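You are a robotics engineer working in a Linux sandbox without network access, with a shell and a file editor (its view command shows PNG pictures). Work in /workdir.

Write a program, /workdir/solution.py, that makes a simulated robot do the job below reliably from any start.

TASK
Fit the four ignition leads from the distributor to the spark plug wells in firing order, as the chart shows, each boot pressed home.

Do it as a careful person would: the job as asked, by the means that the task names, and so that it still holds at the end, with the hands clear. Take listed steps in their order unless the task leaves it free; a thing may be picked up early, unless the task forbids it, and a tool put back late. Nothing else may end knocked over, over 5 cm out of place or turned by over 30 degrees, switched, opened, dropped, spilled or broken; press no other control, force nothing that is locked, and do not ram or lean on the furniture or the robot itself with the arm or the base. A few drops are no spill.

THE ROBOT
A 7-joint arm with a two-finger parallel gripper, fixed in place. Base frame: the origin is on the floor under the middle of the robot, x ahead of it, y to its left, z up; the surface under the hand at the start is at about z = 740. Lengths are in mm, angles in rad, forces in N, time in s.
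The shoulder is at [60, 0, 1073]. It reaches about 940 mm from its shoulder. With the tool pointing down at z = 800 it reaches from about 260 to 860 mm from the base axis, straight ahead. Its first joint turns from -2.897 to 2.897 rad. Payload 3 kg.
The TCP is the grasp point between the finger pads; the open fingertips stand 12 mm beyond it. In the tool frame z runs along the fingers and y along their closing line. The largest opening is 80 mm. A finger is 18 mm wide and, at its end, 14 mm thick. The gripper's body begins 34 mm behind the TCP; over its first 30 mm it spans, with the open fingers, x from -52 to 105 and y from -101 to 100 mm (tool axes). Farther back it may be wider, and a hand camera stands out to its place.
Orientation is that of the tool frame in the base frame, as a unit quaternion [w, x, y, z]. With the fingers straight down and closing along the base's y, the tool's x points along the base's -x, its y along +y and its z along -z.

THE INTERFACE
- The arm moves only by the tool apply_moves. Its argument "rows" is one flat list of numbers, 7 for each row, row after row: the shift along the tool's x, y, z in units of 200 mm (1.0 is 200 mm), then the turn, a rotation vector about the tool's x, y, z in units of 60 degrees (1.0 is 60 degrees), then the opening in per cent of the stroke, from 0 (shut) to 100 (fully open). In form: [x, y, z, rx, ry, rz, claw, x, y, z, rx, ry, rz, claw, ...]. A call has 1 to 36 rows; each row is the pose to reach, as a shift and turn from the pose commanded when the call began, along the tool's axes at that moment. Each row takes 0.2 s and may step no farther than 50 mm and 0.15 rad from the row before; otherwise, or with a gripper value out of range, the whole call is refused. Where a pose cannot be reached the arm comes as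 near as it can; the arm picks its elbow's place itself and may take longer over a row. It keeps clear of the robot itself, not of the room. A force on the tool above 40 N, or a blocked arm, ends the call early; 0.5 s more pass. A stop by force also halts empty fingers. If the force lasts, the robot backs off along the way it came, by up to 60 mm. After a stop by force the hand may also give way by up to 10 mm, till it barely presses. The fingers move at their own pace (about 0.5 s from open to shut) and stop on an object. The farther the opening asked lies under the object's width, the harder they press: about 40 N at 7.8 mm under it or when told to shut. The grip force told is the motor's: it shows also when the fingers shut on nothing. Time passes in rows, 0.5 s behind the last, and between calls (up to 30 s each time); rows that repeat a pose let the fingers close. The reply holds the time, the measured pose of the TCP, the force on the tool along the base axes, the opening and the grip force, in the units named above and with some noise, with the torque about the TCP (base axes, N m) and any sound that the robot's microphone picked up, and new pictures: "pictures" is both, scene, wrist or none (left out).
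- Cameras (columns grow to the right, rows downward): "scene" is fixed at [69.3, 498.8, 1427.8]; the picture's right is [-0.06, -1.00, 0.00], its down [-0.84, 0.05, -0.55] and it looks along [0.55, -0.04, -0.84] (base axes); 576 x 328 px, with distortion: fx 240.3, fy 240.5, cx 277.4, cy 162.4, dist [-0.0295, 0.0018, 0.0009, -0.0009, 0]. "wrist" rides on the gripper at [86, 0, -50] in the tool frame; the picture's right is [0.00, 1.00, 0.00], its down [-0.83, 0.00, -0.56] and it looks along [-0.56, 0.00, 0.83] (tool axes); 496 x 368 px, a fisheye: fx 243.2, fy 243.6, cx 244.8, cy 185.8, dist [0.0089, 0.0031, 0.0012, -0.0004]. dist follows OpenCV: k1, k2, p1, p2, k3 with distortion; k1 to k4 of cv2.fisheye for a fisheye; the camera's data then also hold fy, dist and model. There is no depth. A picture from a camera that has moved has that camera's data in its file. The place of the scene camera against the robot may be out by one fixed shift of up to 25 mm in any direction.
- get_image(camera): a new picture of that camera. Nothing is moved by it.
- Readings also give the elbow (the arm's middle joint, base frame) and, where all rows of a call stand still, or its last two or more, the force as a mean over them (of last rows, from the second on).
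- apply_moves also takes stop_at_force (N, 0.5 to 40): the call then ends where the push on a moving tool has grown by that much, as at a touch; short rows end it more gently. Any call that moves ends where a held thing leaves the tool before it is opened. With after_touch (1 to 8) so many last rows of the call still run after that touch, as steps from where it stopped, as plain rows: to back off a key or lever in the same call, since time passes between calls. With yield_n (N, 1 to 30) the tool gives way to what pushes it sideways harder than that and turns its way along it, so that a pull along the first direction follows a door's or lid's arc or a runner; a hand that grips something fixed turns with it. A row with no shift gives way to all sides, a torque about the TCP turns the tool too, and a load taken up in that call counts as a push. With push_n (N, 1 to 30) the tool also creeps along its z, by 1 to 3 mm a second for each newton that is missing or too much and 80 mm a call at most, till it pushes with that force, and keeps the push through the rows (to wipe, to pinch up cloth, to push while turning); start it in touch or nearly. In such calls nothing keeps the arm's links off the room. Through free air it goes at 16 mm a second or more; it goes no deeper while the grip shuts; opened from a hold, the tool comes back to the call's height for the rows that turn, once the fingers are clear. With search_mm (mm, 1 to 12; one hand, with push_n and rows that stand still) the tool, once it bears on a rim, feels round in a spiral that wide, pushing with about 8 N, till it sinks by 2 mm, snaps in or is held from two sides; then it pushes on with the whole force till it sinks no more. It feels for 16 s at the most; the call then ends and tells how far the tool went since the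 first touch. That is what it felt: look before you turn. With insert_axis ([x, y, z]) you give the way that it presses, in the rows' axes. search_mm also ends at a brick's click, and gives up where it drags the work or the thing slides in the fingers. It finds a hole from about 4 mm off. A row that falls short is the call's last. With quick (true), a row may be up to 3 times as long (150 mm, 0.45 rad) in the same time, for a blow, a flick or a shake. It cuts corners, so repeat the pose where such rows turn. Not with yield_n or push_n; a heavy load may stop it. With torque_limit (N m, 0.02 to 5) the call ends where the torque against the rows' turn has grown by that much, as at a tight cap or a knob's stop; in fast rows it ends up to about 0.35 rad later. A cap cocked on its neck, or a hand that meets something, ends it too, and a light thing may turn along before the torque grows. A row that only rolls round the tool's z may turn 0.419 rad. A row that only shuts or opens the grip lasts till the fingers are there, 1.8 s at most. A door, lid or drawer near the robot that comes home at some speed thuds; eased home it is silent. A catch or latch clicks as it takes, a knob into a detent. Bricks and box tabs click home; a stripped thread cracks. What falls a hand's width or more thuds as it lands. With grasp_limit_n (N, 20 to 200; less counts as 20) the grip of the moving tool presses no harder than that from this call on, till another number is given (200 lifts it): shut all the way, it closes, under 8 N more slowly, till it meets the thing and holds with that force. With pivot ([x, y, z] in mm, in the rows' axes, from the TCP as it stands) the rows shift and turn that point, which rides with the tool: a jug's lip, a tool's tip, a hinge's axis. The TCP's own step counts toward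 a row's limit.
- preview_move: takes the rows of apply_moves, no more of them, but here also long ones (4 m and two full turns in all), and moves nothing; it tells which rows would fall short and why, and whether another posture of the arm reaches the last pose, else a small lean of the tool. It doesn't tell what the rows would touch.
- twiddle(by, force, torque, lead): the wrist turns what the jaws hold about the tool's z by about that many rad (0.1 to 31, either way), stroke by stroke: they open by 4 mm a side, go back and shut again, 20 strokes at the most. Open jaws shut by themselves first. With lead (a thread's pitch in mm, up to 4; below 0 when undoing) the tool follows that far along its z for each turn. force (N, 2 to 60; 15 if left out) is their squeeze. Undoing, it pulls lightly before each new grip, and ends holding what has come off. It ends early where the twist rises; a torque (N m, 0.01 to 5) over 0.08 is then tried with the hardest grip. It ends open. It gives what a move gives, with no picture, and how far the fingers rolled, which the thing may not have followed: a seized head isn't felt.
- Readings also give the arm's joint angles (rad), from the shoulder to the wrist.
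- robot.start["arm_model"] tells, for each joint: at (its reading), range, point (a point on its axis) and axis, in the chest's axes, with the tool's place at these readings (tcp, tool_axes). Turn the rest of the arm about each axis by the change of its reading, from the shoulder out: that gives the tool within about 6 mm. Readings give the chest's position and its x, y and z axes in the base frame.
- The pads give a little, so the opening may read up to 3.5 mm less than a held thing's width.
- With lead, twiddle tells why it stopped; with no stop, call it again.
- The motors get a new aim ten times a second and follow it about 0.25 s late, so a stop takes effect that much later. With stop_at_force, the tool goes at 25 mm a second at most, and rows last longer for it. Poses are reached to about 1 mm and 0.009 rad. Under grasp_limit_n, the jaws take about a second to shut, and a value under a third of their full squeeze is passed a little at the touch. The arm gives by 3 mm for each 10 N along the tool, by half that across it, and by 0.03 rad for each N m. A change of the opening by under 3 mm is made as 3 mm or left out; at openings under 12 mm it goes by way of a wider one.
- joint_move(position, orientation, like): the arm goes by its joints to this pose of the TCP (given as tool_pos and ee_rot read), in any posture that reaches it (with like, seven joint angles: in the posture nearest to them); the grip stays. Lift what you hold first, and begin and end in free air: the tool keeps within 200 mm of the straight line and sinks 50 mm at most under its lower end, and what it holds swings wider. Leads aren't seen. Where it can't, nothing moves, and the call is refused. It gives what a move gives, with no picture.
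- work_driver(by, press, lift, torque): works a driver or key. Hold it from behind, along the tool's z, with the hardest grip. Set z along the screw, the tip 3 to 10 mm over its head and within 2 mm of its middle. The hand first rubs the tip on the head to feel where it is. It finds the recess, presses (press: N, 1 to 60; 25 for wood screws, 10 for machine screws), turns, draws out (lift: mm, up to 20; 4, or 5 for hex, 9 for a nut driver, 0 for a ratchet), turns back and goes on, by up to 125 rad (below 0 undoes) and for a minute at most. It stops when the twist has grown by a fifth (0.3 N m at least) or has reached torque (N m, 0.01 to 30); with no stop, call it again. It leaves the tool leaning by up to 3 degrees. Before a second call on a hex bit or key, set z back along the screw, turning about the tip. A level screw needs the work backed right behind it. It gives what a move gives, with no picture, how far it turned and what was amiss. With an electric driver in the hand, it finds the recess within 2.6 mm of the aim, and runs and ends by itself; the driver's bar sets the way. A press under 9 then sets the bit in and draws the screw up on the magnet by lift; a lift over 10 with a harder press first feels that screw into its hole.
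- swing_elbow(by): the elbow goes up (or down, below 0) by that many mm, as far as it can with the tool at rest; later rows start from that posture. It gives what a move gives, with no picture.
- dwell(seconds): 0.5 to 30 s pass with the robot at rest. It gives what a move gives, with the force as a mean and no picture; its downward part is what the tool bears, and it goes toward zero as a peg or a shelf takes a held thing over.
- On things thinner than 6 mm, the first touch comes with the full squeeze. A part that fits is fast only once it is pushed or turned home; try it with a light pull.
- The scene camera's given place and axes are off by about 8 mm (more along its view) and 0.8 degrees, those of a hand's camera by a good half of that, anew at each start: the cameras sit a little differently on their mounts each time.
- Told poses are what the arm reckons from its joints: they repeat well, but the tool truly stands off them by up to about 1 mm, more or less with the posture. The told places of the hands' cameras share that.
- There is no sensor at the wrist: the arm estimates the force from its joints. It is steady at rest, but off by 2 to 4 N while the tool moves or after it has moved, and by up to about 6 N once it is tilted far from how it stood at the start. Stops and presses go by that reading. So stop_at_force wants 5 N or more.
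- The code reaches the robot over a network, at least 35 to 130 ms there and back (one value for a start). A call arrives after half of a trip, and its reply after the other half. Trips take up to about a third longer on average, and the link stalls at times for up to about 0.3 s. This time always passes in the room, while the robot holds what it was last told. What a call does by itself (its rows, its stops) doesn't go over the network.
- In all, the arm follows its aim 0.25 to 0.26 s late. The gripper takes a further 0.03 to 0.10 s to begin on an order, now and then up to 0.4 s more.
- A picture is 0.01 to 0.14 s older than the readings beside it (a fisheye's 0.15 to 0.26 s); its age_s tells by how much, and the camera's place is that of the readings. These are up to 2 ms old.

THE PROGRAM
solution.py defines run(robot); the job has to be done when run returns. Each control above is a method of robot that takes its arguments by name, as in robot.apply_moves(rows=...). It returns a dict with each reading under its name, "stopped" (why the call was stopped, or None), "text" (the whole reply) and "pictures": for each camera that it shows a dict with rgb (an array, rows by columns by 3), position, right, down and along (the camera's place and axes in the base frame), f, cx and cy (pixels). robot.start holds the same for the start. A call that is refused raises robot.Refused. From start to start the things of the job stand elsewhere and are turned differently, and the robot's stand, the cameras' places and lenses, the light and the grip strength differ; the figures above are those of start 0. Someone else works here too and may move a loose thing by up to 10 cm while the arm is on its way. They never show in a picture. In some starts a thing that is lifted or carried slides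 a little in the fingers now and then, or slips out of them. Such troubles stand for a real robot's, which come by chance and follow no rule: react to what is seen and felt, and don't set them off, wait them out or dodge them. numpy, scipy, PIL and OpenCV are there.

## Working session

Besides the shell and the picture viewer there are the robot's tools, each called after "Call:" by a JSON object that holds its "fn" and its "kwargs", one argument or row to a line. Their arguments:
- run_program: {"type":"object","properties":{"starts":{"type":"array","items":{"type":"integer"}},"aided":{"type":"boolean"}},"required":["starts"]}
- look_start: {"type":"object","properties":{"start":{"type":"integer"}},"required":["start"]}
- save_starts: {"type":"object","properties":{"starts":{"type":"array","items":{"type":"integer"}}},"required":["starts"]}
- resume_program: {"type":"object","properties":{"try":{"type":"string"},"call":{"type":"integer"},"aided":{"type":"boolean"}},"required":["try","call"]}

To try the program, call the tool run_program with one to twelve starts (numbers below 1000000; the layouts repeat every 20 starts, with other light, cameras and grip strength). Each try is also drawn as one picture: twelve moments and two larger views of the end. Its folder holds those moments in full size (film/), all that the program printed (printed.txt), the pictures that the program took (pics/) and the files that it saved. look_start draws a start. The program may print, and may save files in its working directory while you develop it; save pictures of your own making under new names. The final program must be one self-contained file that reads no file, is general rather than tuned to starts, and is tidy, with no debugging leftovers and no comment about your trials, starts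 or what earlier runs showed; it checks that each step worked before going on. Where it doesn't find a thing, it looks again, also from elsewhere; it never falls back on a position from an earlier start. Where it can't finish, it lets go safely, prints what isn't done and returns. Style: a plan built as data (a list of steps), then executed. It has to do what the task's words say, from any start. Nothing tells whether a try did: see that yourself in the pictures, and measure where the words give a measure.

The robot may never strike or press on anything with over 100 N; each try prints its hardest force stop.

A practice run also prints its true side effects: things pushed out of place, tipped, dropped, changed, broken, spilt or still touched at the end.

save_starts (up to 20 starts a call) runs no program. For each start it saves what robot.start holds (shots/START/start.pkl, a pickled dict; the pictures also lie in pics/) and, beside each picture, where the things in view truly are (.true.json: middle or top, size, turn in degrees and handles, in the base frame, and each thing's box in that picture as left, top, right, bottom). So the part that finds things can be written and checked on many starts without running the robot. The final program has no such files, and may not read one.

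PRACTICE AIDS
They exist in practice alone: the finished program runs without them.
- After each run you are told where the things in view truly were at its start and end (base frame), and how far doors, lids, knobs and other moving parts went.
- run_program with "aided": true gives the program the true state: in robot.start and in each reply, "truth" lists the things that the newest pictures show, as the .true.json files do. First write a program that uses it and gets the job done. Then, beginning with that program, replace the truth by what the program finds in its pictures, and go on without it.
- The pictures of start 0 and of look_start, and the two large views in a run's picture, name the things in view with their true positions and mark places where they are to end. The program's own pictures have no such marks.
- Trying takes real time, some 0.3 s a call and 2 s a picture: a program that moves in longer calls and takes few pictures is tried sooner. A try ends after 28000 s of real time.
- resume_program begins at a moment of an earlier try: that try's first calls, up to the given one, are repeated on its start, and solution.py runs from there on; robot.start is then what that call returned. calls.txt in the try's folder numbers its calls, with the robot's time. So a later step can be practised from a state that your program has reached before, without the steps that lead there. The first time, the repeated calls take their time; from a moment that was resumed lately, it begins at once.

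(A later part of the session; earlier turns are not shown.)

```bash
cd /workdir; cat src/d_leads.py src/e_room.py
```

```text
# ---------------------------------------------------------------- finding the leads

BOOT_BACK = 34.0  # from a boot's shoulder back to where the cable leaves it
CABLE_RADIUS = 3.5
CABLE_LENGTH = 344.0
TRACE_STEP = 8.0


@dataclass(frozen=True)
class Kind:
    name: str
    radius: float
    tip_radius: float
    tip_length: float
    tip_colour: str


PLUG = Kind("plug boot", 9.5, 6.0, 28.0, "rubber")
PIN = Kind("distributor boot", 8.0, 3.25, 15.0, "brass")
CABLE = Kind("cable", CABLE_RADIUS, CABLE_RADIUS, 8.0, "cable")  # a piece of cable is taken like a thin boot


def other_kind(kind):
    return PIN if kind is PLUG else PLUG


@dataclass(eq=False)
class Boot:
    """A boot by the middle of its shoulder and the direction of its tip."""
    kind: Kind
    shoulder: np.ndarray
    axis: np.ndarray

    def at(self, along):
        return self.shoulder + np.multiply.outer(along, self.axis)

    @property
    def tip(self):
        return self.at(self.kind.tip_length)

    @property
    def tail(self):
        return self.at(-BOOT_BACK)

    @property
    def row(self):
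        return np.concatenate([self.at(-12), self.axis])

    def balls(self):
        body, tip = span(-27, -3, 6), span(4, self.kind.tip_length - 4, 6)
        radii = np.repeat([self.kind.radius, self.kind.tip_radius], [len(body), len(tip)])
        return np.column_stack([self.at(np.concatenate([body, tip])), radii])

    def corners(self):
        """Points round the body, for masking it."""
        ring = level(span(0, 330, 30) * DEG)[:, :2] @ across(self.axis)
        rings = (0, self.kind.radius), (8 - BOOT_BACK, self.kind.radius), (2 - BOOT_BACK, CABLE_RADIUS)
        return np.concatenate([self.at(along) + radius * ring for along, radius in rings])

    def raised(self, height):
        return Boot(self.kind, self.shoulder + height * UP, self.axis)

    def into(self, pose):
        return Boot(self.kind, (self.shoulder - pose[0]) @ pose[1], self.axis @ pose[1])

    def out_of(self, pose):
        return Boot(self.kind, pose[0] + pose[1] @ self.shoulder, pose[1] @ self.axis)


@dataclass(eq=False)
class Lead:
    """A lead's boots by their kind, as far as they were seen, and its cable's centre line from the first of them."""
    boots: dict
    line: np.ndarray

    @property
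    def side(self):
        """1 if the cable runs off to the left of the plug boot, seen from its tip and from above, else -1."""
        plug = self.boots.get(PLUG) or self.boots[PIN]
        return 1 if np.cross(plug.axis, plug.shoulder - self.line[len(self.line) // 2:].mean(0))[2] > 0 else -1

    def cable_pieces(self):
        return [Boot(CABLE, self.line[index + 2], unit(self.line[index + 2] - self.line[index - 2]))
                for index in range(5, len(self.line) - 5, 6)]

    def lies_under(self, other):
        """Whether the other lead crosses over this one."""
        mine, others = (np.concatenate([lead.cable_balls()] + [boot.balls() for boot in lead.boots.values()]) for lead in (self, other))
        apart = others[:, None] - mine
        crossing = norm(apart[..., :2]) < 6
        return crossing.any() and apart[crossing, 2].mean() > 0

    def cable_balls(self):
        points = np.concatenate([self.line, (self.line[1:] + self.line[:-1]) / 2])
        return np.column_stack([points, np.full(len(points), CABLE_RADIUS)])


def boot_of(kind, row):
    return Boot(kind, row[:3] + 12 * unit(row[3:]), unit(row[3:]))


def arch(first, second):
    """The likely line of the cable between two boots that stand upright."""
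    angles, chord = span(0, 180, 4)[:, None] * DEG, second.tail - first.tail
    height = np.sqrt(max(CABLE_LENGTH ** 2 - 1.2 * norm(chord) ** 2, 0)) / 2.15
    return first.tail + chord * (1 - np.cos(angles)) / 2 + height * np.sin(angles) * UP


def box_distance(points, low, high):
    excess = np.maximum(np.array(low) - points, points - np.array(high))
    return norm(np.maximum(excess, 0)) + np.minimum(excess.max(-1), 0)


def solid_gap(local):
    """The distance from points in the engine frame to the valve cover or the table."""
    return np.minimum(box_distance(local, (-158, -45, -80), (158, 45, 0)), local[..., 2] + COVER_HEIGHT)


def directions(count):
    """Unit vectors spread evenly over the sphere."""
    height = 1 - (2 * np.arange(count) + 1) / count
    return np.sqrt(1 - height ** 2)[:, None] * level(2.39996 * np.arange(count)) + height[:, None] * UP


class Sight:
    """Several views of the room as it stands, and what they show together."""

    def __init__(self, views, engine):
        self.views, self.engine = views, engine

    def trust(self, view, points):
        """How much a view tells about these points: nothing if they are hidden, less from afar."""
        eye = self.engine.local(view.position)
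        ray = self.engine.local(points) - eye + 1e-6
        weight = view.sample(view.seen, points) * np.minimum(1, 300 / norm(ray)) ** 2
        for box in (((-158, -45, -80), (158, 45, -2)), ((-33, 85, -80), (33, 151, 9))):
            near, far = np.sort((np.array(box).reshape(2, *[1] * (ray.ndim - 1), 3) - eye) / ray, 0)
            weight = weight * (np.maximum(near.max(-1), 0) > np.minimum(far.min(-1), 1))
        return weight

    def vote(self, colour, points, doubt=0.3, along=None):
        """The share of the views that show this colour class at each point, or on a line along a direction."""
        weights = [self.trust(view, points) for view in self.views]
        if along is not None:
            weights = [weight * ramp(norm(np.cross(along, unit(points - view.position))), 0.1, 0.6)
                       for view, weight in zip(self.views, weights)]
        votes = sum(w * view.sample(getattr(view, colour), points) for view, w in zip(self.views, weights))
        return votes / (sum(weights) + doubt)

    def boot_match(self, kind, rows):
        """How well (up to 1) a boot shows in each of these poses, given as its middle and axis."""
        axis = unit(rows[:, 3:])
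        shoulder = rows[:, :3] + 12 * axis
        radius, length = kind.radius, kind.tip_length
        terms = (("rubber", lattice((-25, -14, -3), (-0.7 * radius, 0.7 * radius)), 0.3),
                 (kind.tip_colour, lattice(length * np.array([0.35, 0.6, 0.82]), [0]), 0.2),
                 ("cable", lattice((-37, -43), [0]), 0.25),
                 ("rubber", lattice((-20, -7), (-radius - 3.5, radius + 3.5)), -0.11),
                 ("rubber", np.concatenate([lattice([length / 2], (-kind.tip_radius - 5, kind.tip_radius + 5)),
                                            lattice([length + 5], (-2, 2))]), -0.14))
        totals, weights = np.zeros((len(terms), len(rows))), np.full((len(terms), len(rows)), 0.2)
        for view in self.views:
            toward = unit(view.position - shoulder)
            side, facing = np.cross(toward, axis), np.sum(toward * axis, 1)[:, None]
            trust = self.trust(view, rows[:, :3])[:, None]
            for index, (colour, pattern, _) in enumerate(terms):
                along = pattern[:, 0]
                points = shoulder[:, None] + pattern[:, :1] * axis[:, None] + pattern[:, 1:] * unit(side)[:, None]
                beyond = np.maximum(along, -26 - along)
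                peeping = ramp(beyond * norm(side)[:, None] - radius * np.abs(facing), -1, 2)
                weight = trust * np.where((beyond > 0) & (along * facing < 0), peeping, 1)
                totals[index] += (weight * view.sample(2 * getattr(view, colour) - view.seen, points)).mean(1)
                weights[index] += weight.mean(1)
        sunk = -solid_gap(self.engine.local(shoulder + length * axis))
        return [share for _, _, share in terms] @ (totals / weights) - 0.3 * ramp(sunk, 1, 9)

    def search(self, kind, seeds, keep=8):
        """The boots that the best of these seed poses lead to, each with its score, the best first."""
        random = np.random.default_rng(0)
        rows = seeds[np.argsort(-self.boot_match(kind, seeds))[:keep]]
        for size in np.geomspace(4, 0.7, 7):
            moves = random.normal(size=(60, 6)) * np.repeat([size, size / 22], 3) * (np.arange(60) > 0)[:, None]
            tried = rows[:, None] + moves
            values = self.boot_match(kind, tried.reshape(-1, 6)).reshape(len(rows), -1)
            rows, scores = tried[np.arange(len(rows)), values.argmax(1)], values.max(1)
        return [(boot_of(kind, rows[index]), scores[index]) for index in np.argsort(-scores)]

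    def boots_among(self, places, kinds=(PLUG, PIN)):
        """All boots whose middle lies at one of these places."""
        places = places[self.vote("rubber", places) > 0.55]
        axes = directions(160)
        seeds = np.hstack([np.repeat(places, len(axes), 0), np.tile(axes, (len(places), 1))])
        seeds = seeds[self.vote("cable", seeds[:, :3] - 28 * seeds[:, 3:]) > 0.4]
        found = []
        for kind in kinds if len(seeds) else ():
            scores = self.boot_match(kind, seeds)
            while scores.max() > 0.3:
                near = norm(seeds[:, :3] - seeds[scores.argmax(), :3]) < 17
                found.append(self.search(kind, seeds[near], keep=6)[0])
                scores[near] = 0
        boots = []
        for boot, score in sorted(found, key=lambda pair: -pair[1]):
            if score > 0.5 and all(norm(boot.balls()[:, None, :3] - other.balls()[:, :3]).min() > 7 for other in boots):
                boots.append(boot)
                note("    found", boot.kind.name, self.engine.local(boot.shoulder), boot.axis @ self.engine.axes, score)  # DEV
        return [self.laid_flat(self.refine(boot)) for boot in boots]

    def leads_among(self, places):
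        """All leads that have a boot at one of these places."""
        boots, leads = sorted(self.boots_among(places), key=lambda boot: boot.kind is PIN), []
        while boots:
            first = boots.pop(0)
            lead = Lead({first.kind: first}, self.trace(first))
            for mate in [boot for boot in boots if boot.kind is not first.kind and norm(boot.tail - lead.line[-1]) < 30][:1]:
                lead.boots[mate.kind] = mate
                boots.remove(mate)
            leads.append(lead)
        return leads

    def laid_flat(self, boot):
        """A boot that all but lies on the table is taken to lie on it."""
        middle, height = boot.at(-12), self.engine.origin[2] - COVER_HEIGHT + boot.kind.radius
        if abs(boot.axis[2]) > 0.11 or middle[2] > height + 4.5:
            return boot
        return boot_of(boot.kind, np.array([*middle[:2], height, *boot.axis[:2], 0]))

    def refine(self, boot, stiffness=None):
        """Fit a boot's outline to the edges in the views; stiffness holds it to its pose so far."""
        stiffness = 0.25 * np.eye(6) if stiffness is None else stiffness

        def moved(x):
            return boot_of(boot.kind, boot.row + x / [1, 1, 1, 25, 25, 25])

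        def misfit(x):
            errors = [weight * np.sum((view.project(outline(moved(x), view)[0]) - pixels) * normals, 1)
                      for view, pixels, normals, weight in edges]
            return np.concatenate(errors + [stiffness @ x])

        x = np.zeros(6)
        for reach in (2.6, 1.8, 1.3):
            edges = []
            for view in self.views:
                points, outward, usable = outline(moved(x), view)
                pixels, normals, strength = nearest_edges(view, points, outward, reach)
                edges.append((view, pixels, normals, usable * strength * (self.trust(view, points) > 0.3)))
            x = least_squares(misfit, x, loss="soft_l1", f_scale=0.4).x
        return moved(x)

    def standout(self, seat):
        """How far a boot stands out of its seat, told by where its cable begins; inf if it isn't there."""
        rises = span(-4, seat.kind.tip_length - 2, 0.25)
        total, weights = 0, 0.1
        for view in self.views:
            toward = unit(view.position - seat.tail)
            points = seat.at(-BOOT_BACK - rises[:, None] - span(-4, 4, 0.5)) + CABLE_RADIUS * unit(toward * [1, 1, 0])
            weight = self.trust(view, points).min() * ramp(norm(toward[:2]), 0.25, 0.7)
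            total = total + weight * view.sample(view.cable, points) @ np.sign(span(-4, 4, 0.5)) / 8
            weights = weights + weight
        note("    standout", seat.kind.name, rises[total.argmax()], total.max() / weights, weights)  # DEV
        return rises[total.argmax()] if total.max() / weights > 0.25 else np.inf

    def trace(self, boot, other=None):
        """Follow the cable from a boot, toward its other boot if that is known; gives its centre line."""
        bends = np.concatenate([[[0, 0]]] + [size * level(span(0, 315, 45) * DEG + size)[:, :2] for size in (0.17, 0.4)])
        lines, headings, scores = boot.tail[None, None], -boot.axis[None], np.zeros(1)
        for remaining in span(CABLE_LENGTH - TRACE_STEP, 0, -TRACE_STEP):
            first, second = across(headings)
            tried = unit(headings[:, None] + bends[:, :1] * first[:, None] + bends[:, 1:] * second[:, None])
            points = lines[:, -1:] + TRACE_STEP * tried
            gains = self.vote("ridge", points, 0.8, tried) - 0.5 * norm(bends) ** 2
            gains -= ramp(self.engine.local(points)[..., 2] + COVER_HEIGHT, 3, -2)
            if other is not None:
                lead_in = min(remaining, 12)
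                gains -= np.maximum(norm(points - other.at(-BOOT_BACK - lead_in)) - remaining + lead_in - 8, 0) / 10
            totals = (scores[:, None] + gains).ravel()
            order = np.argsort(-totals)
            order = order[np.sort(np.unique(points.reshape(-1, 3)[order] // 2.5, axis=0, return_index=True)[1])][:120]
            lines = np.concatenate([lines[order // len(bends)], points.reshape(-1, 1, 3)[order]], 1)
            headings, scores = tried.reshape(-1, 3)[order], totals[order]
        return lines[0]


def outline(boot, view):
    """Points on a boot's outline in a view, the outward direction at each, and which of them can show."""
    kind, axis = boot.kind, boot.axis
    toward = unit(view.position - boot.shoulder)
    side = unit(np.cross(axis, toward))
    front = np.cross(side, axis)
    facing, broadside = toward @ axis, toward @ front
    along = np.concatenate([np.linspace(-23, -3, 7), np.linspace(3, kind.tip_length - 4, 7), [-37]])
    radii = np.repeat([kind.radius, kind.tip_radius, CABLE_RADIUS], [7, 7, 1])[:, None]
    beyond = np.where(along > 0, along, -26 - along)
    behind_body = (along * facing < 0) & (radii[:, 0] < kind.radius)
    usable = ~behind_body | (beyond * broadside > kind.radius * abs(facing))
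    end_on = unit(boot.tip - view.position) @ axis
    onward = axis * np.sqrt(1 - end_on ** 2) + front * end_on
    ends = [boot.at(kind.tip_length - 3) + (kind.tip_radius - 3) * np.sign(end_on) * front + 3 * onward,
            boot.tail + CABLE_RADIUS * front,
            boot.shoulder + (kind.tip_radius if facing > 0 else kind.radius) * front]
    end_use = [2.0 * (facing > -0.8), 2.0 * (-0.9 < facing < 0.6), 2.0 * (kind is PIN and abs(facing) < 0.8)]
    return (np.concatenate([boot.at(along) + radii * side, boot.at(along) - radii * side, ends]),
            np.array([side] * len(along) + [-side] * len(along) + [onward, onward, onward]),
            np.concatenate([usable, usable, end_use]))


def nearest_edges(view, points, outward, reach):
    """The strongest edge within reach (mm) of each point, the normal in the picture, and its strength."""
    pixels = view.project(points)
    per_mm = view.project(points + outward) - pixels
    normals = unit(per_mm)
    width = np.maximum(reach * norm(per_mm), 1.5)[:, None] * span(-1, 1, 0.05)
    line = pixels[:, None] + width[..., None] * normals[:, None]
    contrast = norm(pick(view.opponent, line + 0.8 * normals[:, None]) - pick(view.opponent, line - 0.8 * normals[:, None]))
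    best = contrast.argmax(1)
    inside = (best > 0) & (best < width.shape[1] - 1)
    return line[np.arange(len(line)), best], normals, inside * ramp(contrast.max(1), 5, 22)


# ---------------------------------------------------------------- room for the hand

CAMERA_PLACE = np.array([86.0, 0.0, -50.0])
CAMERA_SIGHT = unit([-0.56, 0.0, 0.83])


def balls(radius, *ticks):
    centres = lattice(*ticks)
    return np.column_stack([centres, np.full(len(centres), float(radius))])


def hand_balls(opening):
    """Balls (x, y, z, radius in the tool frame) that fill the fingers, and those that fill the rest."""
    sides = np.array([-1, 1])
    gap = opening / 2
    fingers = [balls(4, (-5.5, 5.5), np.outer(sides, [gap + 4, gap + 10]).ravel(), (-3, 8.5)),
               balls(8, (-3, 3), sides * (gap + 12), [-14]),
               balls(10, [0], sides * (gap + 17), [-27])]
    body = [balls(12, (-10, 10), span(-92, 92, 23), [-45]),
            balls(27, [0], span(-78, 78, 26), (-62, -90)),
            balls(10, (-30, -44), (-10, 10), (-58, -82)),
            balls(25, [98], [0], [-67]),
            balls(16, [68], [0], [-84]), balls(16, [44], [0], [-96]),
            balls(48, [0], [0], (-135, -170)), balls(72, [0], [0], (-215, -260))]
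    return np.concatenate(fingers), np.concatenate(body)


def post_distance(points, top, radius):
    """The distance to an upright cylinder that ends at this top."""
    side, above = norm(points[..., :2] - top[:2]) - radius, points[..., 2] - top[2]
    return np.hypot(np.maximum(side, 0), np.maximum(above, 0)) + np.minimum(np.maximum(side, above), 0)


class Room:
    """What the hand must not strike: table, engine and chart, and what it should not brush: the leads."""

    def __init__(self):
        self.engine = self.sockets = self.chart = self.chart_half_width = self.off_table = None
        self.seats = {}  # (a lead's number in the firing order, kind) -> the boot as it sits when home
        self.fitted = {}  # number -> the lead, once one of its boots is in its seat
        self.loose = []

    def place(self, engine, chart=None):
        """Note where the engine stands; until the chart is found, all the room behind the engine counts as taken."""
        self.engine = engine
        self.chart = chart or Frame(engine.world([0, 165, -COVER_HEIGHT]), engine.azimuth)
        self.chart_half_width = 212.0 if chart else 330.0

    @property
    def leads(self):
        return [*self.fitted.values(), *self.loose]

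    def is_home(self, number, kind):
        return number in self.fitted and self.fitted[number].boots[kind] is self.seats[number, kind]

    def is_entered(self, number, kind):
        offset = self.fitted[number].boots[kind].tip - self.seats[number, kind].shoulder
        return norm(offset[:2]) < 3 and offset[2] < -1.5

    def burial(self, lead):
        """How much a loose lead lies under others; below 0 for one that lies on the engine."""
        under = sum(lead.lies_under(other) for other in self.loose if other is not lead)
        return 60 * under - max(lead.line[:, 2].max() - self.table - 15, 0)

    @property
    def table(self):
        return self.engine.origin[2] - COVER_HEIGHT

    def map_table(self, sight):
        """Note the places round the engine where the green table top does not show."""
        ticks = span(-720, 720, 16), span(-400, 400, 16)
        places = self.engine.world(lattice(*ticks, [-COVER_HEIGHT]))
        top = (sight.vote("green", places, 0.05) > 0.4) | (self.engine_distance(places) < 40)
        top = ndimage.binary_closing(top.reshape(len(ticks[0]), -1), iterations=3)
        self.off_table = places[~ndimage.binary_fill_holes(top).ravel()]

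    def table_margin(self, points):
        return cKDTree(self.off_table[:, :2]).query(points[..., :2])[0]

    def engine_distance(self, points):
        local = self.engine.local(points)
        return np.min([box_distance(local, (-159, -46, -80), (159, 46, 0)),
                       box_distance(local, (-164, -54, -80), (164, 51, -22)),
                       box_distance(local, (-186, -73, -80), (186, 172, -58)),
                       box_distance(local, (-52, 98, -80), (0, 138, -12)),
                       post_distance(local, np.array([0, 118, 10]), 42),
                       post_distance(np.abs(local - [0, 118, -80]), np.array([20, 20, 107]), 11)], 0)

    def chart_distance(self, points):
        u, v, z = np.moveaxis(self.chart.local(points), -1, 0)
        face = z * np.sin(CHART_LEAN) - v * np.cos(CHART_LEAN)
        return np.max([face, np.abs(u) - self.chart_half_width, z - 270, v - 210], 0) - 6

    def solid_distance(self, points):
        return np.min([points[..., 2] - self.table, self.engine_distance(points), self.chart_distance(points)], 0)

    def boot_distance(self, but=None):
        return ball_distance([boot.balls() for lead in self.leads for boot in lead.boots.values() if boot is not but])

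    def cable_distance(self, but=None):
        return ball_distance([lead.cable_balls() for lead in self.leads if lead is not but])

    def any_distance(self):
        parts = self.solid_distance, self.boot_distance(), self.cable_distance()
        return lambda points: np.min([distance(points) for distance in parts], 0)


def ball_distance(groups):
    """A function that gives the distance from points to the nearest of these balls, up to about 120 mm."""
    spheres = np.concatenate(groups + [np.zeros((1, 4))])
    tree, radii = cKDTree(spheres[:, :3]), np.append(spheres[:, 3], 0)

    def distance(points):
        gaps, nearest = tree.query(points, distance_upper_bound=120)
        return np.minimum(gaps, 120) - radii[nearest]

    return distance


def carried(places, axes, points):
    """Tool-frame points at each of many poses."""
    return places[:, None] + points[:, :3] @ axes.transpose(0, 2, 1)


def clearance(distance, places, axes, parts):
    """The least gap between these balls and what the distance function describes, at each pose."""
    return (distance(carried(places, axes, parts)) - parts[:, 3]).min(1)
```

```bash
cd /workdir; cat src/f_arm.py src/g_plan.py src/g_touch.py
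```

```text
# ---------------------------------------------------------------- the arm

STANCES = np.array([(0, 0)] + [(side * swivel, -side * roll) for swivel, roll in (
    (1.2, 0.8), (1.15, 2.3), (0.6, 0.4), (0.3, 1.8), (1.7, 1.0), (2.1, 1.2)) for side in (1, -1)])  # joints 3 and 5


class Kinematics:
    """The arm's joints, for sorting out many poses at once."""

    def __init__(self, start):
        model, chest = start["arm_model"], np.array(start["chest position"])
        self.home = np.array(model["at"])
        self.low, self.high = np.array(model["range"]).T
        self.points, self.axes = np.array(model["point"]) + chest, unit(model["axis"])
        self.tcp, self.tool_axes = np.array(model["tcp"]) + chest, np.array(model["tool_axes"]).T
        self.shoulder = self.points[0]
        self.mast = np.array([-157, 150 * np.sign(start["pictures"]["scene"]["position"][1])])

    def forward(self, joints):
        rotation, shift = np.tile(np.eye(3), (len(joints), 1, 1)), np.zeros((len(joints), 3))
        points, axes = [], []
        for point, axis, angle in zip(self.points, self.axes, (joints - self.home).T[..., None, None]):
            points.append(rotation @ point + shift)
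            axes.append(rotation @ axis)
            skew = np.cross(np.eye(3), axis)
            rotation = rotation @ (np.eye(3) + np.sin(angle) * skew + (1 - np.cos(angle)) * (skew @ skew))
            shift = points[-1] - rotation @ point
        return rotation @ self.tcp + shift, rotation @ self.tool_axes, np.stack(points, 1), np.stack(axes, 1)

    def solve(self, places, axes, joints, rounds=30):
        """The joint angles for these poses that lie nearest to the given ones, and what error is left."""
        for _ in range(rounds):
            tcp, tool_axes, points, hinges = self.forward(joints)
            twist = np.cross(tool_axes, axes, axis=-2).sum(2) / 2
            cosine = (np.sum(tool_axes * axes, (1, 2)) - 1) / 2
            error = np.hstack([(places - tcp) / 300, unit(twist) * np.arctan2(norm(twist), cosine)[:, None]])
            lever = np.concatenate([np.cross(hinges, tcp[:, None] - points) / 300, hinges], 2)
            step = lever @ np.linalg.solve(lever.transpose(0, 2, 1) @ lever + 1e-3 * np.eye(6), error[..., None])
            joints = np.clip(joints + step[..., 0] / np.maximum(1, np.abs(step).max(1) / 0.4), self.low, self.high)
        return joints, norm(error)

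    def ease(self, joints, error):
        """How far postures are from the joints' ends, a straight wrist or arm, a low elbow and the camera's mast."""
        to_ends = np.minimum(joints - self.low, self.high - joints).min(1)
        elbow = self.forward(joints)[2][:, 3]
        room = np.min([to_ends, np.abs(joints[:, 5]), joints[:, 3] - 0.55, (elbow[:, 2] - self.shoulder[2] + 40) / 250,
                       (norm(elbow[:, :2] - self.mast) - 110) / 200], 0)
        return np.where(error < 0.01, np.minimum(room, 0.5), -1)

    def trail(self, places, axes, joints):
        """The least ease on each path (a row of poses) when it is begun in these postures."""
        ease = 1
        for knot in range(places.shape[1]):
            joints, error = self.solve(places[:, knot], axes[:, knot], joints, rounds=3)
            ease = np.minimum(ease, self.ease(joints, error))
        return ease

    def postures(self, places, axes, stances=STANCES):
        """For each path, the best posture to begin it in and its least ease on the way."""
        count = len(stances)
        swivel, roll = np.tile(stances, (len(places), 1)).T
        places, axes = np.repeat(places, count, 0), np.repeat(axes, count, 0)
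        seeds = np.tile([0, 0, 0, 2.1, 0, 0.9, 0], (len(places), 1))
        seeds[:, 0], seeds[:, 1] = azimuth_of(places[:, 0] - self.shoulder) - swivel, 0.2 + 0.5 * np.abs(swivel)
        seeds[:, 2], seeds[:, 4] = swivel, roll
        left = self.forward(seeds)[1].transpose(0, 2, 1) @ axes[:, 0]
        middle = (self.low[6] + self.high[6]) / 2
        seeds[:, 6] = middle + wrap(np.arctan2(left[:, 1, 0] - left[:, 0, 1], left[:, 0, 0] + left[:, 1, 1]) - middle)
        first, _ = self.solve(places[:, 0], axes[:, 0], np.clip(seeds, self.low, self.high))
        ease = self.trail(places, axes, first)
        best = (ease - 0.04 * np.abs(swivel) - 0.02 * np.abs(roll)).reshape(-1, count).argmax(1)
        best += np.arange(0, len(ease), count)
        return first[best], ease[best]

    def polar(self, places, axes):
        """Poses as bearing, reach and height round the shoulder, heading off the bearing, and tilt."""
        offset = places - self.shoulder
        bearing = azimuth_of(offset)
        heading = azimuth_of(-(turn(swing(axes[..., 2], -UP)) @ axes)[..., 0])
        tilt = rotvec_of(lean(heading, 0).transpose(0, 2, 1) @ axes)
        return np.column_stack([bearing, norm(offset[:, :2]), places[:, 2],
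                                wrap(heading - bearing - np.pi / 4) + np.pi / 4, tilt])

    def arc(self, start, goal, count):
        """Poses from start to goal that go round the shoulder and keep the wrist within its turn."""
        ends = self.polar(np.array([start[0], goal[0]]), np.array([start[1], goal[1]]))
        way = np.linspace(*ends, count + 1)[1:]
        places = self.shoulder * [1, 1, 0] + way[:, 1:2] * level(way[:, 0]) + way[:, 2:3] * UP
        return list(zip(places, lean(way[:, 0] + way[:, 3], 0) @ turn(way[:, 4:])))


class Arm:
    """The robot's controls. A pose is a pair: the TCP's place and the tool's axes as columns."""

    def __init__(self, robot):
        self.robot, self.reading = robot, robot.start
        self.kinematics = Kinematics(robot.start)
        self.opening = 80.0
        self.mount = np.zeros(7)
        self.snaps = 0  # how many were heard so far

    @property
    def pose(self):
        w, x, y, z = self.reading["ee_rot"]
        return np.array(self.reading["tool_pos"], float), Rotation.from_quat([x, y, z, w]).as_matrix()

    @property
    def force(self):
        return np.array(self.reading.get("mean force", self.reading["contact_force"]), float)

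    @property
    def joints(self):
        return np.array(self.reading["joint angles"], float)

    @property
    def width(self):
        return self.reading["gripper_width"]

    @property
    def holding(self):
        return self.opening == 0 and self.width > 2

    def offsets(self, path):
        """The shifts and turns, along the tool's axes, from the present pose to those of a path."""
        place, axes = self.pose
        offsets = [np.zeros(6)]
        for goal, goal_axes in path:
            short = rotvec_of(axes.T @ goal_axes)
            rotvec = min((short, short - 2 * np.pi * unit(short)), key=lambda r: norm(r - offsets[-1][3:]))
            offsets.append(np.concatenate([(goal - place) @ axes, rotvec]))
        return np.array(offsets)

    def rows(self, offsets):
        scaled = np.column_stack([offsets / np.repeat([200, np.pi / 3], 3), np.full(len(offsets), self.opening / 0.8)])
        return scaled.ravel().tolist()

    def can_follow(self, path):
        offsets = self.offsets(path)[1:]
        offsets = offsets[np.unique(np.linspace(0, len(offsets) - 1, 36).round().astype(int))]
        try:
            reply = self.robot.preview_move(rows=self.rows(offsets))
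        except self.robot.Refused as refusal:
            note("preview refused", refusal)  # DEV
            return False
        if "would fall short" in reply: note("preview", reply["text"][:200])  # DEV
        return "would fall short" not in reply

    def follow(self, path, step=40.0, swivel=0.13, rest=0, **options):
        """Go through these poses by at most step and swivel in a row; False if a touch ended it."""
        while True:
            knots, rows, owners = self.offsets(path), [], []
            for index, (start, goal) in enumerate(zip(knots, knots[1:])):
                change = goal - start
                count = int(np.ceil(max(norm(change[:3]) / step, norm(change[3:]) / swivel, 1)))
                rows += list(np.linspace(start, goal, count + 1)[1:])
                owners += [index] * count
            room = 36 - rest
            rows = rows[:room]
            self.reading = self.robot.apply_moves(rows=self.rows(np.array(rows + rows[-1:] * rest)), **options)
            self.snaps += "snap" in self.reading["text"]
            note_move(self, path)  # DEV
            if self.reading["stopped"]:
                return False
            if len(owners) <= room:
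                return True
            path = path[owners[room]:]

    def travel(self, path, **options):
        """Follow a path through free air to its end."""
        if not self.follow(path, **options):
            raise Trouble(f"the arm was stopped: {self.reading['stopped']}")
        if norm(self.pose[0] - path[-1][0]) > 25:
            raise Trouble("the arm fell short")

    def swing_to(self, pose, joints):
        """Go by the joints to a pose, in this posture."""
        x, y, z, w = Rotation.from_matrix(pose[1]).as_quat().tolist()
        self.reading = self.robot.joint_move(position=pose[0].tolist(), orientation=[w, x, y, z], like=joints.tolist())
        note_move(self, [pose])  # DEV
        if self.reading["stopped"]:
            raise Trouble(f"the arm was stopped: {self.reading['stopped']}")

    def set_jaws(self, opening):
        self.opening = opening
        self.follow([self.pose], rest=2)

    def photo(self, camera="wrist"):
        reply = self.robot.get_image(camera=camera)
        picture = reply["pictures"][camera]
        note_picture(self, camera, picture, reply)  # DEV
        if camera == "scene":
            return View(picture)
        return View(picture, self.pose, hand_outline(self.pose, self.width)).remount(self.mount)


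# ---------------------------------------------------------------- planning moves

HIGH = 375.0  # a height of the TCP over the table that clears the chart and the fitted leads
GRIP_BACK = 19.0  # the fingers take a boot this far behind its shoulder
APPROACH = 60.0
WELL_ANGLES = (40, 45, -70, -80)  # between fingers and boot: holds that suit both the table and the wells
LIFT_ANGLES = (90, -90, 70, -70, 55, 110, -110, -125, -140)
STANDING_ANGLES = (30, 40, 50, 60, -30, -40, -50, -60, -75)


def stacked(paths):
    return np.array([[pose[0] for pose in path] for path in paths]), np.array([[pose[1] for pose in path] for path in paths])


def held_boot(kind, angle, offset):
    """A boot in the tool frame: at an angle to the fingers, its axis this far toward their tips."""
    axis = np.array([np.sin(angle), 0, np.cos(angle)])
    return Boot(kind, GRIP_BACK * axis - offset * hand_side(axis), axis)


def holds_at(kind, angles):
    return [held_boot(kind, angle * DEG, offset) for angle in angles for offset in ((4, 10) if kind is CABLE else (2, 7.3))]


def standing_holds(kind):
    """The holds for a boot that stands, each with its price."""
    return {held: 10 * abs(np.arccos(held.axis[2]) - 45 * DEG) for held in holds_at(kind, STANDING_ANGLES)}


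def hand_side(axis):
    """The direction, in the tool frame, from a held boot's axis to the hand."""
    return np.sign(axis[0]) * unit([axis[2], 0, -axis[0]])


def way_out(held):
    """The direction, in the tool frame, in which the open hand leaves a boot."""
    return unit(hand_side(held.axis) - UP)


def hang_of(held, side):
    """Where, in the tool frame, a lead's other boot hangs beside a plug boot that is held upright."""
    return 52 * side * np.sign(held.axis[0]) * np.array([0, 1, 0]) - 18 * (held.axis[0] > 0) * hand_side(held.axis)


def poses_round(held, boot, step):
    """Tool poses all round a boot's axis in which it would sit in the hand as held does."""
    first, second = across(boot.axis)
    rolls = np.arange(0, 360, step)[:, None] * DEG
    closing = np.cos(rolls) * first + np.sin(rolls) * second
    outer = np.stack(np.broadcast_arrays(boot.axis, closing, np.cross(boot.axis, closing)), -1)
    axes = outer @ np.array([held.axis, [0, 1, 0], np.cross(held.axis, [0, 1, 0])])
    return boot.shoulder - axes @ held.shoulder, axes


def aligned(axes, held, boot):
    """The tool pose, turned least from these axes, that puts the held boot where this boot is."""
    axes = turn(swing(axes @ held.axis, boot.axis)) @ axes
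    return boot.shoulder - axes @ held.shoulder, axes


def swept(distance, places, axes, parts, way):
    """The clearance at these poses and at three more along a way from each."""
    return np.array([clearance(distance, places + share * way, axes, parts) for share in (0, 0.25, 0.6, 1)])


def at_height(place, height):
    return np.append(place[:2], height)


def shortfall(gap, wanted):
    return np.maximum(wanted - gap, 0)


@dataclass
class Option:
    """One way to hold a boot at one end of a move."""
    held: Boot
    pose: tuple
    cost: float

    @property
    def ready(self):
        """The pose from which the open hand comes in."""
        return self.pose[0] + APPROACH * self.pose[1] @ way_out(self.held), self.pose[1]

    @property
    def hover(self):
        """The pose with the boot's tip just over its seat."""
        return self.pose[0] + UP * (self.held.kind.tip_length + 8), self.pose[1]

    def is_like(self, other):
        return self.held is other.held and np.sum(self.pose[1] * other.pose[1]) > 2.95 and norm(self.pose[0] - other.pose[0]) < 40


@dataclass
class Move:
    """A planned path of the hand with the hold that it has on a boot, and the posture to begin it in."""
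    held: Boot
    path: list
    cost: float
    joints: np.ndarray = None
    landing: np.ndarray = None


class Planner:
    def __init__(self, arm, room):
        self.arm, self.room, self.kinematics = arm, room, arm.kinematics

    def within_reach(self, options, limit=500):
        """The cheapest options that the arm reaches, dearer where it has to strain."""
        options = sorted(options, key=lambda option: option.cost)[:limit]
        if not options:
            return []
        _, ease = self.kinematics.postures(*stacked([[option.pose] for option in options]), STANCES[:5])
        return [Option(option.held, option.pose, option.cost + 30 * shortfall(room, 0.3))
                for option, room in zip(options, ease) if room > 0.08]

    def grasps(self, lead, boot, holds):
        """The ways to take a boot in these holds, which are given with a price each."""
        room = self.room
        fingers, body = hand_balls(jaw_opening(boot.kind))
        hand = np.concatenate([fingers, body])
        boots, cables, own = room.boot_distance(but=boot), room.cable_distance(but=lead), ball_distance([lead.cable_balls()])
        options = []
        for held, price in holds.items():
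            places, axes = poses_round(held, boot, 7.5)
            way = APPROACH * axes @ way_out(held)
            body_gap, finger_gap = (swept(room.solid_distance, places, axes, part, way).min(0) for part in (body, fingers))
            free = (body_gap > 3) & (finger_gap > 0.8)
< truncated lines 326-396 >
...n(1), 20)
                + shortfall(room.engine_distance(lead_area).min(1), 20) / 2)
        for index in np.argsort(cost)[:30]:
            places, axes = poses_round(held, Boot(held.kind, spots[index], -level(frames[index, 3])), 90)
            upper = (axes @ hand_side(held.axis))[:, 2].argmax()
            end = Option(held, (places[upper], axes[upper]), cost[index])
            moves.append(Move(held, self.through(self.aloft(end.pose), end.hover) + [end.pose], end.cost))
        return self.workable(moves)

    def standing_places(self, anchor, lead=None):
        """Places on the cover where a lead's free boot can stand beside its seated one, and the cost of each."""
        room = self.room
        local = lattice(span(-150, 150, 4), span(-36, 36, 4), [0])
        spots = room.engine.world(local)
        apart = norm((spots - anchor.shoulder)[:, :2])
        column = spots[:, None] + span(30, 180, 30)[:, None] * UP
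        others = ball_distance([boot.balls() for other in room.leads if other is not lead for boot in other.boots.values()])
        cost = (shortfall(apart, 46) + shortfall(56, apart) / 2 + 0.6 * shortfall(([158, 45] - np.abs(local[:, :2])).min(1), 26)
                + 0.7 * shortfall(others(spots + 20 * UP), 32) + 0.15 * shortfall(room.cable_distance(but=lead)(column), 20).sum(1)
                + 0.3 * shortfall(norm(local[:, None] - WELLS).min(1), 14))
        return spots[cost < cost.min() + 25], cost[cost < cost.min() + 25]

    def landings(self, seat, holds, side):
        """Ways to seat a plug boot, each with a place for the other boot, which hangs to this side of it."""
        spots, costs = self.standing_places(seat)
        options = []
        for seating in self.seatings(seat, holds):
            twist = wrap(azimuth_of(spots - seat.shoulder) - azimuth_of(seating.pose[1] @ hang_of(seating.held, side)))
            cost = costs + 20 * shortfall(0.35, np.abs(twist))
            options.append((Option(seating.held, seating.pose, seating.cost + cost.min()), spots[cost.argmin()]))
        return sorted(options, key=lambda pair: pair[0].cost)

    def deliveries(self, seat, holds, side, start):
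        """Moves that bring a lifted plug boot to its well and set the other boot down on the cover."""
        engine, moves = self.room.engine, []
        gate = at_height(engine.world([np.clip(engine.local(start)[0], -230, 230), -30, 0]), start[2])
        for seating, spot in self.landings(seat, holds, side):
            held, (end, axes) = seating.held, seating.pose
            if sum(move.held is held for move in moves) < 12:
                over = spot - axes @ (held.tip + hang_of(held, side))
                bearings = azimuth_of(np.array([start, gate, end]) - self.kinematics.shoulder)
                first, second = turn(np.outer(bearings[:2] - bearings[2], UP)) @ axes
                path = self.through((start, turn(swing(first[:, 2], -UP)) @ first), (gate, second), (at_height(over, start[2]), axes),
                                    (at_height(over, seating.hover[0][2]), axes), seating.hover)
                moves.append(Move(held, path + [seating.pose], seating.cost, landing=spot))
        return self.workable(moves)

    def well_holds(self, seat, side):
        """The holds in which a plug boot can go into this well, each with its price."""
        moves = self.deliveries(seat, holds_at(PLUG, WELL_ANGLES), side, self.room.engine.world([0, -30, HIGH - COVER_HEIGHT]))
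        return {move.held: move.cost - moves[0].cost + 8 * (move.held.axis[0] < 0) for move in reversed(moves)}

    def liftings(self, lead, well_holds):
        """Moves that lift a loose lead, the best first: in a hold for the well or, at a price, in any other."""
        moves = self.pickups(lead, lead.boots[PLUG], well_holds) if PLUG in lead.boots else []
        for boot in [*lead.boots.values(), *lead.cable_pieces()]:
            price = {PLUG: 35, PIN: 50, CABLE: 80}[boot.kind]
            if all(move.cost > price + 10 for move in moves):
                moves += self.pickups(lead, boot, {held: price + 5 * abs(held.axis[2]) for held in holds_at(boot.kind, LIFT_ANGLES)})
        return sorted(moves, key=lambda move: move.cost)

    def tethered_path(self, grasp, seating, anchor):
        """The way of a boot to its seat, over the other leads as far as its own cable lets it."""
        (start, start_axes), (end, end_axes) = grasp.pose, seating.pose
        top = 45 + max([end[2]] + [lead.line[:, 2].max() for lead in self.room.leads if anchor not in lead.boots.values()])

        def raised(place):
            rise = np.sqrt(max(235 ** 2 - norm((place - anchor.tail)[:2]) ** 2, 60 ** 2))
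            return at_height(place, min(top, anchor.tail[2] + rise))

        return [grasp.ready] + self.through(grasp.pose, (start + 30 * UP, start_axes), (raised(start), start_axes),
                                            (raised(end), end_axes), seating.hover) + [seating.pose]

    def winding(self, options, anchor):
        """For each option: the wrist's heading, and how far round from straight ahead the cable's fixed end lies."""
        places, axes = (array[:, 0] for array in stacked([[option.pose] for option in options]))
        bearing, _, _, heading = self.kinematics.polar(places, axes).T[:4]
        facing = bearing + heading + np.pi * (options[0].held.axis[0] < 0)
        return facing, wrap(azimuth_of(anchor.tail - places) - facing)

    def transfers(self, lead, boot, seat, anchor):
        """Moves that take a boot to its seat while the lead's other boot, the anchor, is seated."""
        holds = standing_holds(boot.kind)
        grasps = self.grasps(lead, boot, holds)
        seatings = self.seatings(seat, {grasp.held: None for grasp in grasps}, lead, boot)
        note("   options", len(grasps), min([g.cost for g in grasps] + [999]), len(seatings), min([g.cost for g in seatings] + [999]))  # DEV
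        pairs = []
        for held in holds:
            starts, ends = ([option for option in options if option.held is held] for options in (grasps, seatings))
            if not starts or not ends:
                continue
            cost = np.add.outer([option.cost for option in starts], [option.cost for option in ends])
            (facing, aside), (end_facing, end_aside) = self.winding(starts, anchor), self.winding(ends, anchor)
            sweep = wrap((end_facing + end_aside)[None] - (facing + aside)[:, None])
            spin = end_facing[None] - facing[:, None]
            cost += 25 * (shortfall(1.3, np.abs(aside))[:, None] + shortfall(1.3, np.abs(aside[:, None] + sweep - spin)))
            cost += 2 * np.abs(spin - 2 * sweep)
            pairs += [(cost[i, j], starts[i], ends[j]) for i, j in np.argwhere(cost < cost.min() + 60)]
        chosen = []
        for cost, grasp, end in sorted(pairs, key=lambda pair: pair[0]):
            if len(chosen) < 60 and not any(grasp.is_like(other[1]) and end.is_like(other[2]) for other in chosen):
                chosen.append((cost, grasp, end))
        return self.workable([Move(grasp.held, self.tethered_path(grasp, end, anchor), cost) for cost, grasp, end in chosen])

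    def parkings(self, lead, boot, anchor):
        """Moves that take the cable behind a free boot that is hard to get at, and stand that boot on the cover."""
        spots, costs = self.standing_places(anchor, lead)
        moves = []
        for steps in (1, 4, 7):
            first, last = lead.line[-5 - steps], lead.line[-1 - steps]
            goal = spots[costs.argmin()] + (boot.kind.tip_length + BOOT_BACK + steps * TRACE_STEP - 4) * UP
            moves += self.transfers(lead, Boot(CABLE, last, unit(last - first)), Boot(CABLE, goal, -UP), anchor)
        return sorted(moves, key=lambda move: move.cost)

    def pressings(self, lead, boot, seat):
        """Moves that take a boot that stands in its seat's mouth and press it down."""
        grasps = sorted(self.grasps(lead, boot, standing_holds(boot.kind)), key=lambda grasp: grasp.cost)[:60]
        return self.workable([Move(grasp.held, [grasp.ready, grasp.pose, aligned(grasp.pose[1], grasp.held, seat)], grasp.cost)
                              for grasp in grasps])

    def route_gap(self, route):
        """The least gap between anything and the hand, its load or the forearm, on straight ways between postures."""
        joints = np.concatenate([np.linspace(a, b, 4 + int(np.abs(b - a).max() / 0.04)) for a, b in zip(route, route[1:])])
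        places, axes, points, _ = self.kinematics.forward(joints)
        distance = self.room.any_distance()
        hand = np.concatenate(hand_balls(self.arm.opening))
        to_column = norm((carried(places, axes, hand) - self.kinematics.shoulder)[..., :2]) - hand[:, 3] - 110
        over_load = places[:, 2].min() - self.room.table - HIGH + 50 if self.arm.holding else np.inf
        return min(clearance(distance, places, axes, hand).min(), to_column.min(), over_load,
                   distance(np.linspace(points[:, 3], points[:, 5], 5)).min() - 75)

    def routes(self, goal):
        """Ways through free air to a posture, as lists of postures, the best first."""
        kinematics, start = self.kinematics, self.arm.joints
        ends = np.array([start, goal])
        places, axes, _, _ = kinematics.forward(ends)
        bearing, reach, _, heading = kinematics.polar(places, axes).T[:4]
        above = kinematics.shoulder * [1, 1, 0] + np.clip(reach, 400, 660)[:, None] * level(bearing)
        above[:, 2] = np.maximum(places[:, 2], self.room.table + HIGH)
        raised = kinematics.solve(above, axes, ends)[0]
        plain = kinematics.postures(above[:, None] + 30 * UP, lean(bearing + np.clip(heading, -1.6, 3.1), 0)[:, None], STANCES[:1])[0]
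        routes = [[goal], [raised[1], goal], [raised[0], goal], [*raised, goal], [raised[0], *plain, raised[1], goal]]
        way = stacked([kinematics.arc(*zip(above, axes), 4)[:-1]])
        between, error = kinematics.solve(way[0][0], way[1][0], np.linspace(*raised, 5)[1:-1])
        if kinematics.ease(between, error).min() > 0.05:
            routes.append([raised[0], *between, raised[1], goal])
        wanted = min(30, self.route_gap([start, start]) - 2, self.route_gap([goal, goal]) - 2)
        return sorted(routes, key=lambda route: shortfall(self.route_gap([start] + route), wanted) + 0.1 * len(route))

    def viewpoints(self, target, eye, axes=None):
        """Poses, each with its posture, that show a target from as near to this eye point as may be."""
        bearing = azimuth_of(eye - self.kinematics.shoulder)
        angles = lattice(span(-100, 180, 20) * DEG, span(-50, 30, 10) * DEG) if axes is None else np.zeros((1, 2))
        axes = lean(bearing + angles[:, 0], angles[:, 1:]) if axes is None else axes[None]
        shifts = lattice((0, -50, -100, -160, -230, 60, 130), (0, 40, 90, 150, -50)) @ np.array([level(bearing), UP])
        eyes, axes = np.repeat(eye + shifts, len(axes), 0), np.tile(axes, (len(shifts), 1, 1))
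        places = eyes - axes @ CAMERA_PLACE
        askew = np.arccos(np.clip(np.sum(unit(target - eyes) * (axes @ CAMERA_SIGHT), 1), -1, 1))
        cost = np.add.outer(norm(shifts) / 100, np.abs(angles + [0, 0.3]) @ [0.2, 0.2]).ravel() + 3 * askew ** 2
        cost += shortfall(clearance(self.room.any_distance(), places, axes, np.concatenate(hand_balls(80))), 25)
        cost += shortfall(norm((places - 150 * axes[..., 2] - self.kinematics.shoulder)[:, :2]), 290) / 20
        for batch in np.array_split(np.argsort(cost), 1 + len(cost) // 60):
            joints, ease = self.kinematics.postures(places[batch, None], axes[batch, None], STANCES[:3])
            for index, posture in zip(batch[ease > 0.15], joints[ease > 0.15]):
                if cost[index] < 8:
                    yield (places[index], axes[index]), posture


def jaw_opening(kind):
    return 2 * kind.radius + 13



# ---------------------------------------------------------------- feeling for a seat's mouth

PLAY = 0.7  # between a tip and the wall of its hole
ROUNDING = 3.0  # the radius of a tip's edge
DAB_DEPTH = 9.0


def bell(x):
    """A bell curve with long tails."""
    return (1 + x * x / 3) ** -2


def sinking(kind, offsets, slopes):
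    """How far the middle of a tip sinks under a hole's rim, so far off its middle and leaning so along x."""
    hole, flat = kind.tip_radius + PLAY, kind.tip_radius - ROUNDING
    rim = hole * level(span(0, 345, 15) * DEG)[:, :2] - offsets[:, None]
    beyond = norm(rim) - kind.tip_radius
    edge = ROUNDING - np.sqrt(ROUNDING ** 2 - np.clip(beyond + ROUNDING, 0, ROUNDING) ** 2)
    wall = np.maximum(beyond, 0) / np.maximum(slopes[:, None] * unit(rim)[..., 0], 0.02)
    on_face = np.hypot(offsets[:, 0] + flat * np.sign(slopes), offsets[:, 1]) > hole
    on_rim = (edge + wall - rim[..., 0] * slopes[:, None]).min(1)
    return np.where(on_face, -flat * np.abs(slopes), np.minimum(on_rim, DAB_DEPTH))


class Hunch:
    """The odds of how a boot truly sits in the hand: its tip ahead, aside and along, and its lean."""

    def __init__(self, held, seat):
        self.held, self.seat = held, seat
        self.directions = np.array([-hand_side(held.axis), [0, 1, 0]])
        self.ticks = span(-18, 18, 0.3), span(-3.6, 3.6, 0.3), span(-21, 21, 3) * DEG, span(-6, 6, 0.25)
        ahead, aside, leaning, along = np.meshgrid(*self.ticks, indexing="ij", sparse=True)
        lever = GRIP_BACK + held.kind.tip_length
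        self.odds = ((bell(leaning / 0.03) + 0.05 * bell(leaning / 0.15)) * bell((ahead + lever * leaning) / 1.5)
                     * bell(aside / 0.6) * bell((along + lever * leaning ** 2 / 2) / 1.5))

    def best(self):
        """The boot in the tool frame as it most likely sits."""
        odds = ndimage.gaussian_filter(self.odds, (1.5, 1.5, 0, 0))
        row, column = np.unravel_index(odds.sum((2, 3)).argmax(), odds.shape[:2])
        leaning = np.average(self.ticks[2], weights=odds[row, column].sum(1))
        along = np.average(self.ticks[3], weights=odds[row, column].sum(0))
        tip = self.held.tip + np.array([self.ticks[0][row], self.ticks[1][column]]) @ self.directions + along * self.held.axis
        axis = unit(self.held.axis - np.tan(leaning) * self.directions[0])
        return Boot(self.held.kind, tip - self.held.kind.tip_length * axis, axis)

    def learn(self, pose):
        """Take in that the tip met something with the hand in this pose."""
        boot, directions = self.held.out_of(pose), self.directions @ pose[1].T
        flat = unit(directions * [1, 1, 0])
        cases = lattice(*self.ticks[:3])
        tips = boot.tip + cases[:, :2] @ directions - self.seat.shoulder
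        sunk = sinking(boot.kind, tips @ flat.T, np.tan(cases[:, 2] - np.arcsin(boot.axis @ flat[0])))[:, None]
        spread = 0.2 + 0.15 * np.maximum(sunk, 0)
        self.odds *= (bell((tips[:, 2:] - self.ticks[3] + sunk) / spread) / spread + 0.002).reshape(self.odds.shape)
        self.odds /= self.odds.sum()
```

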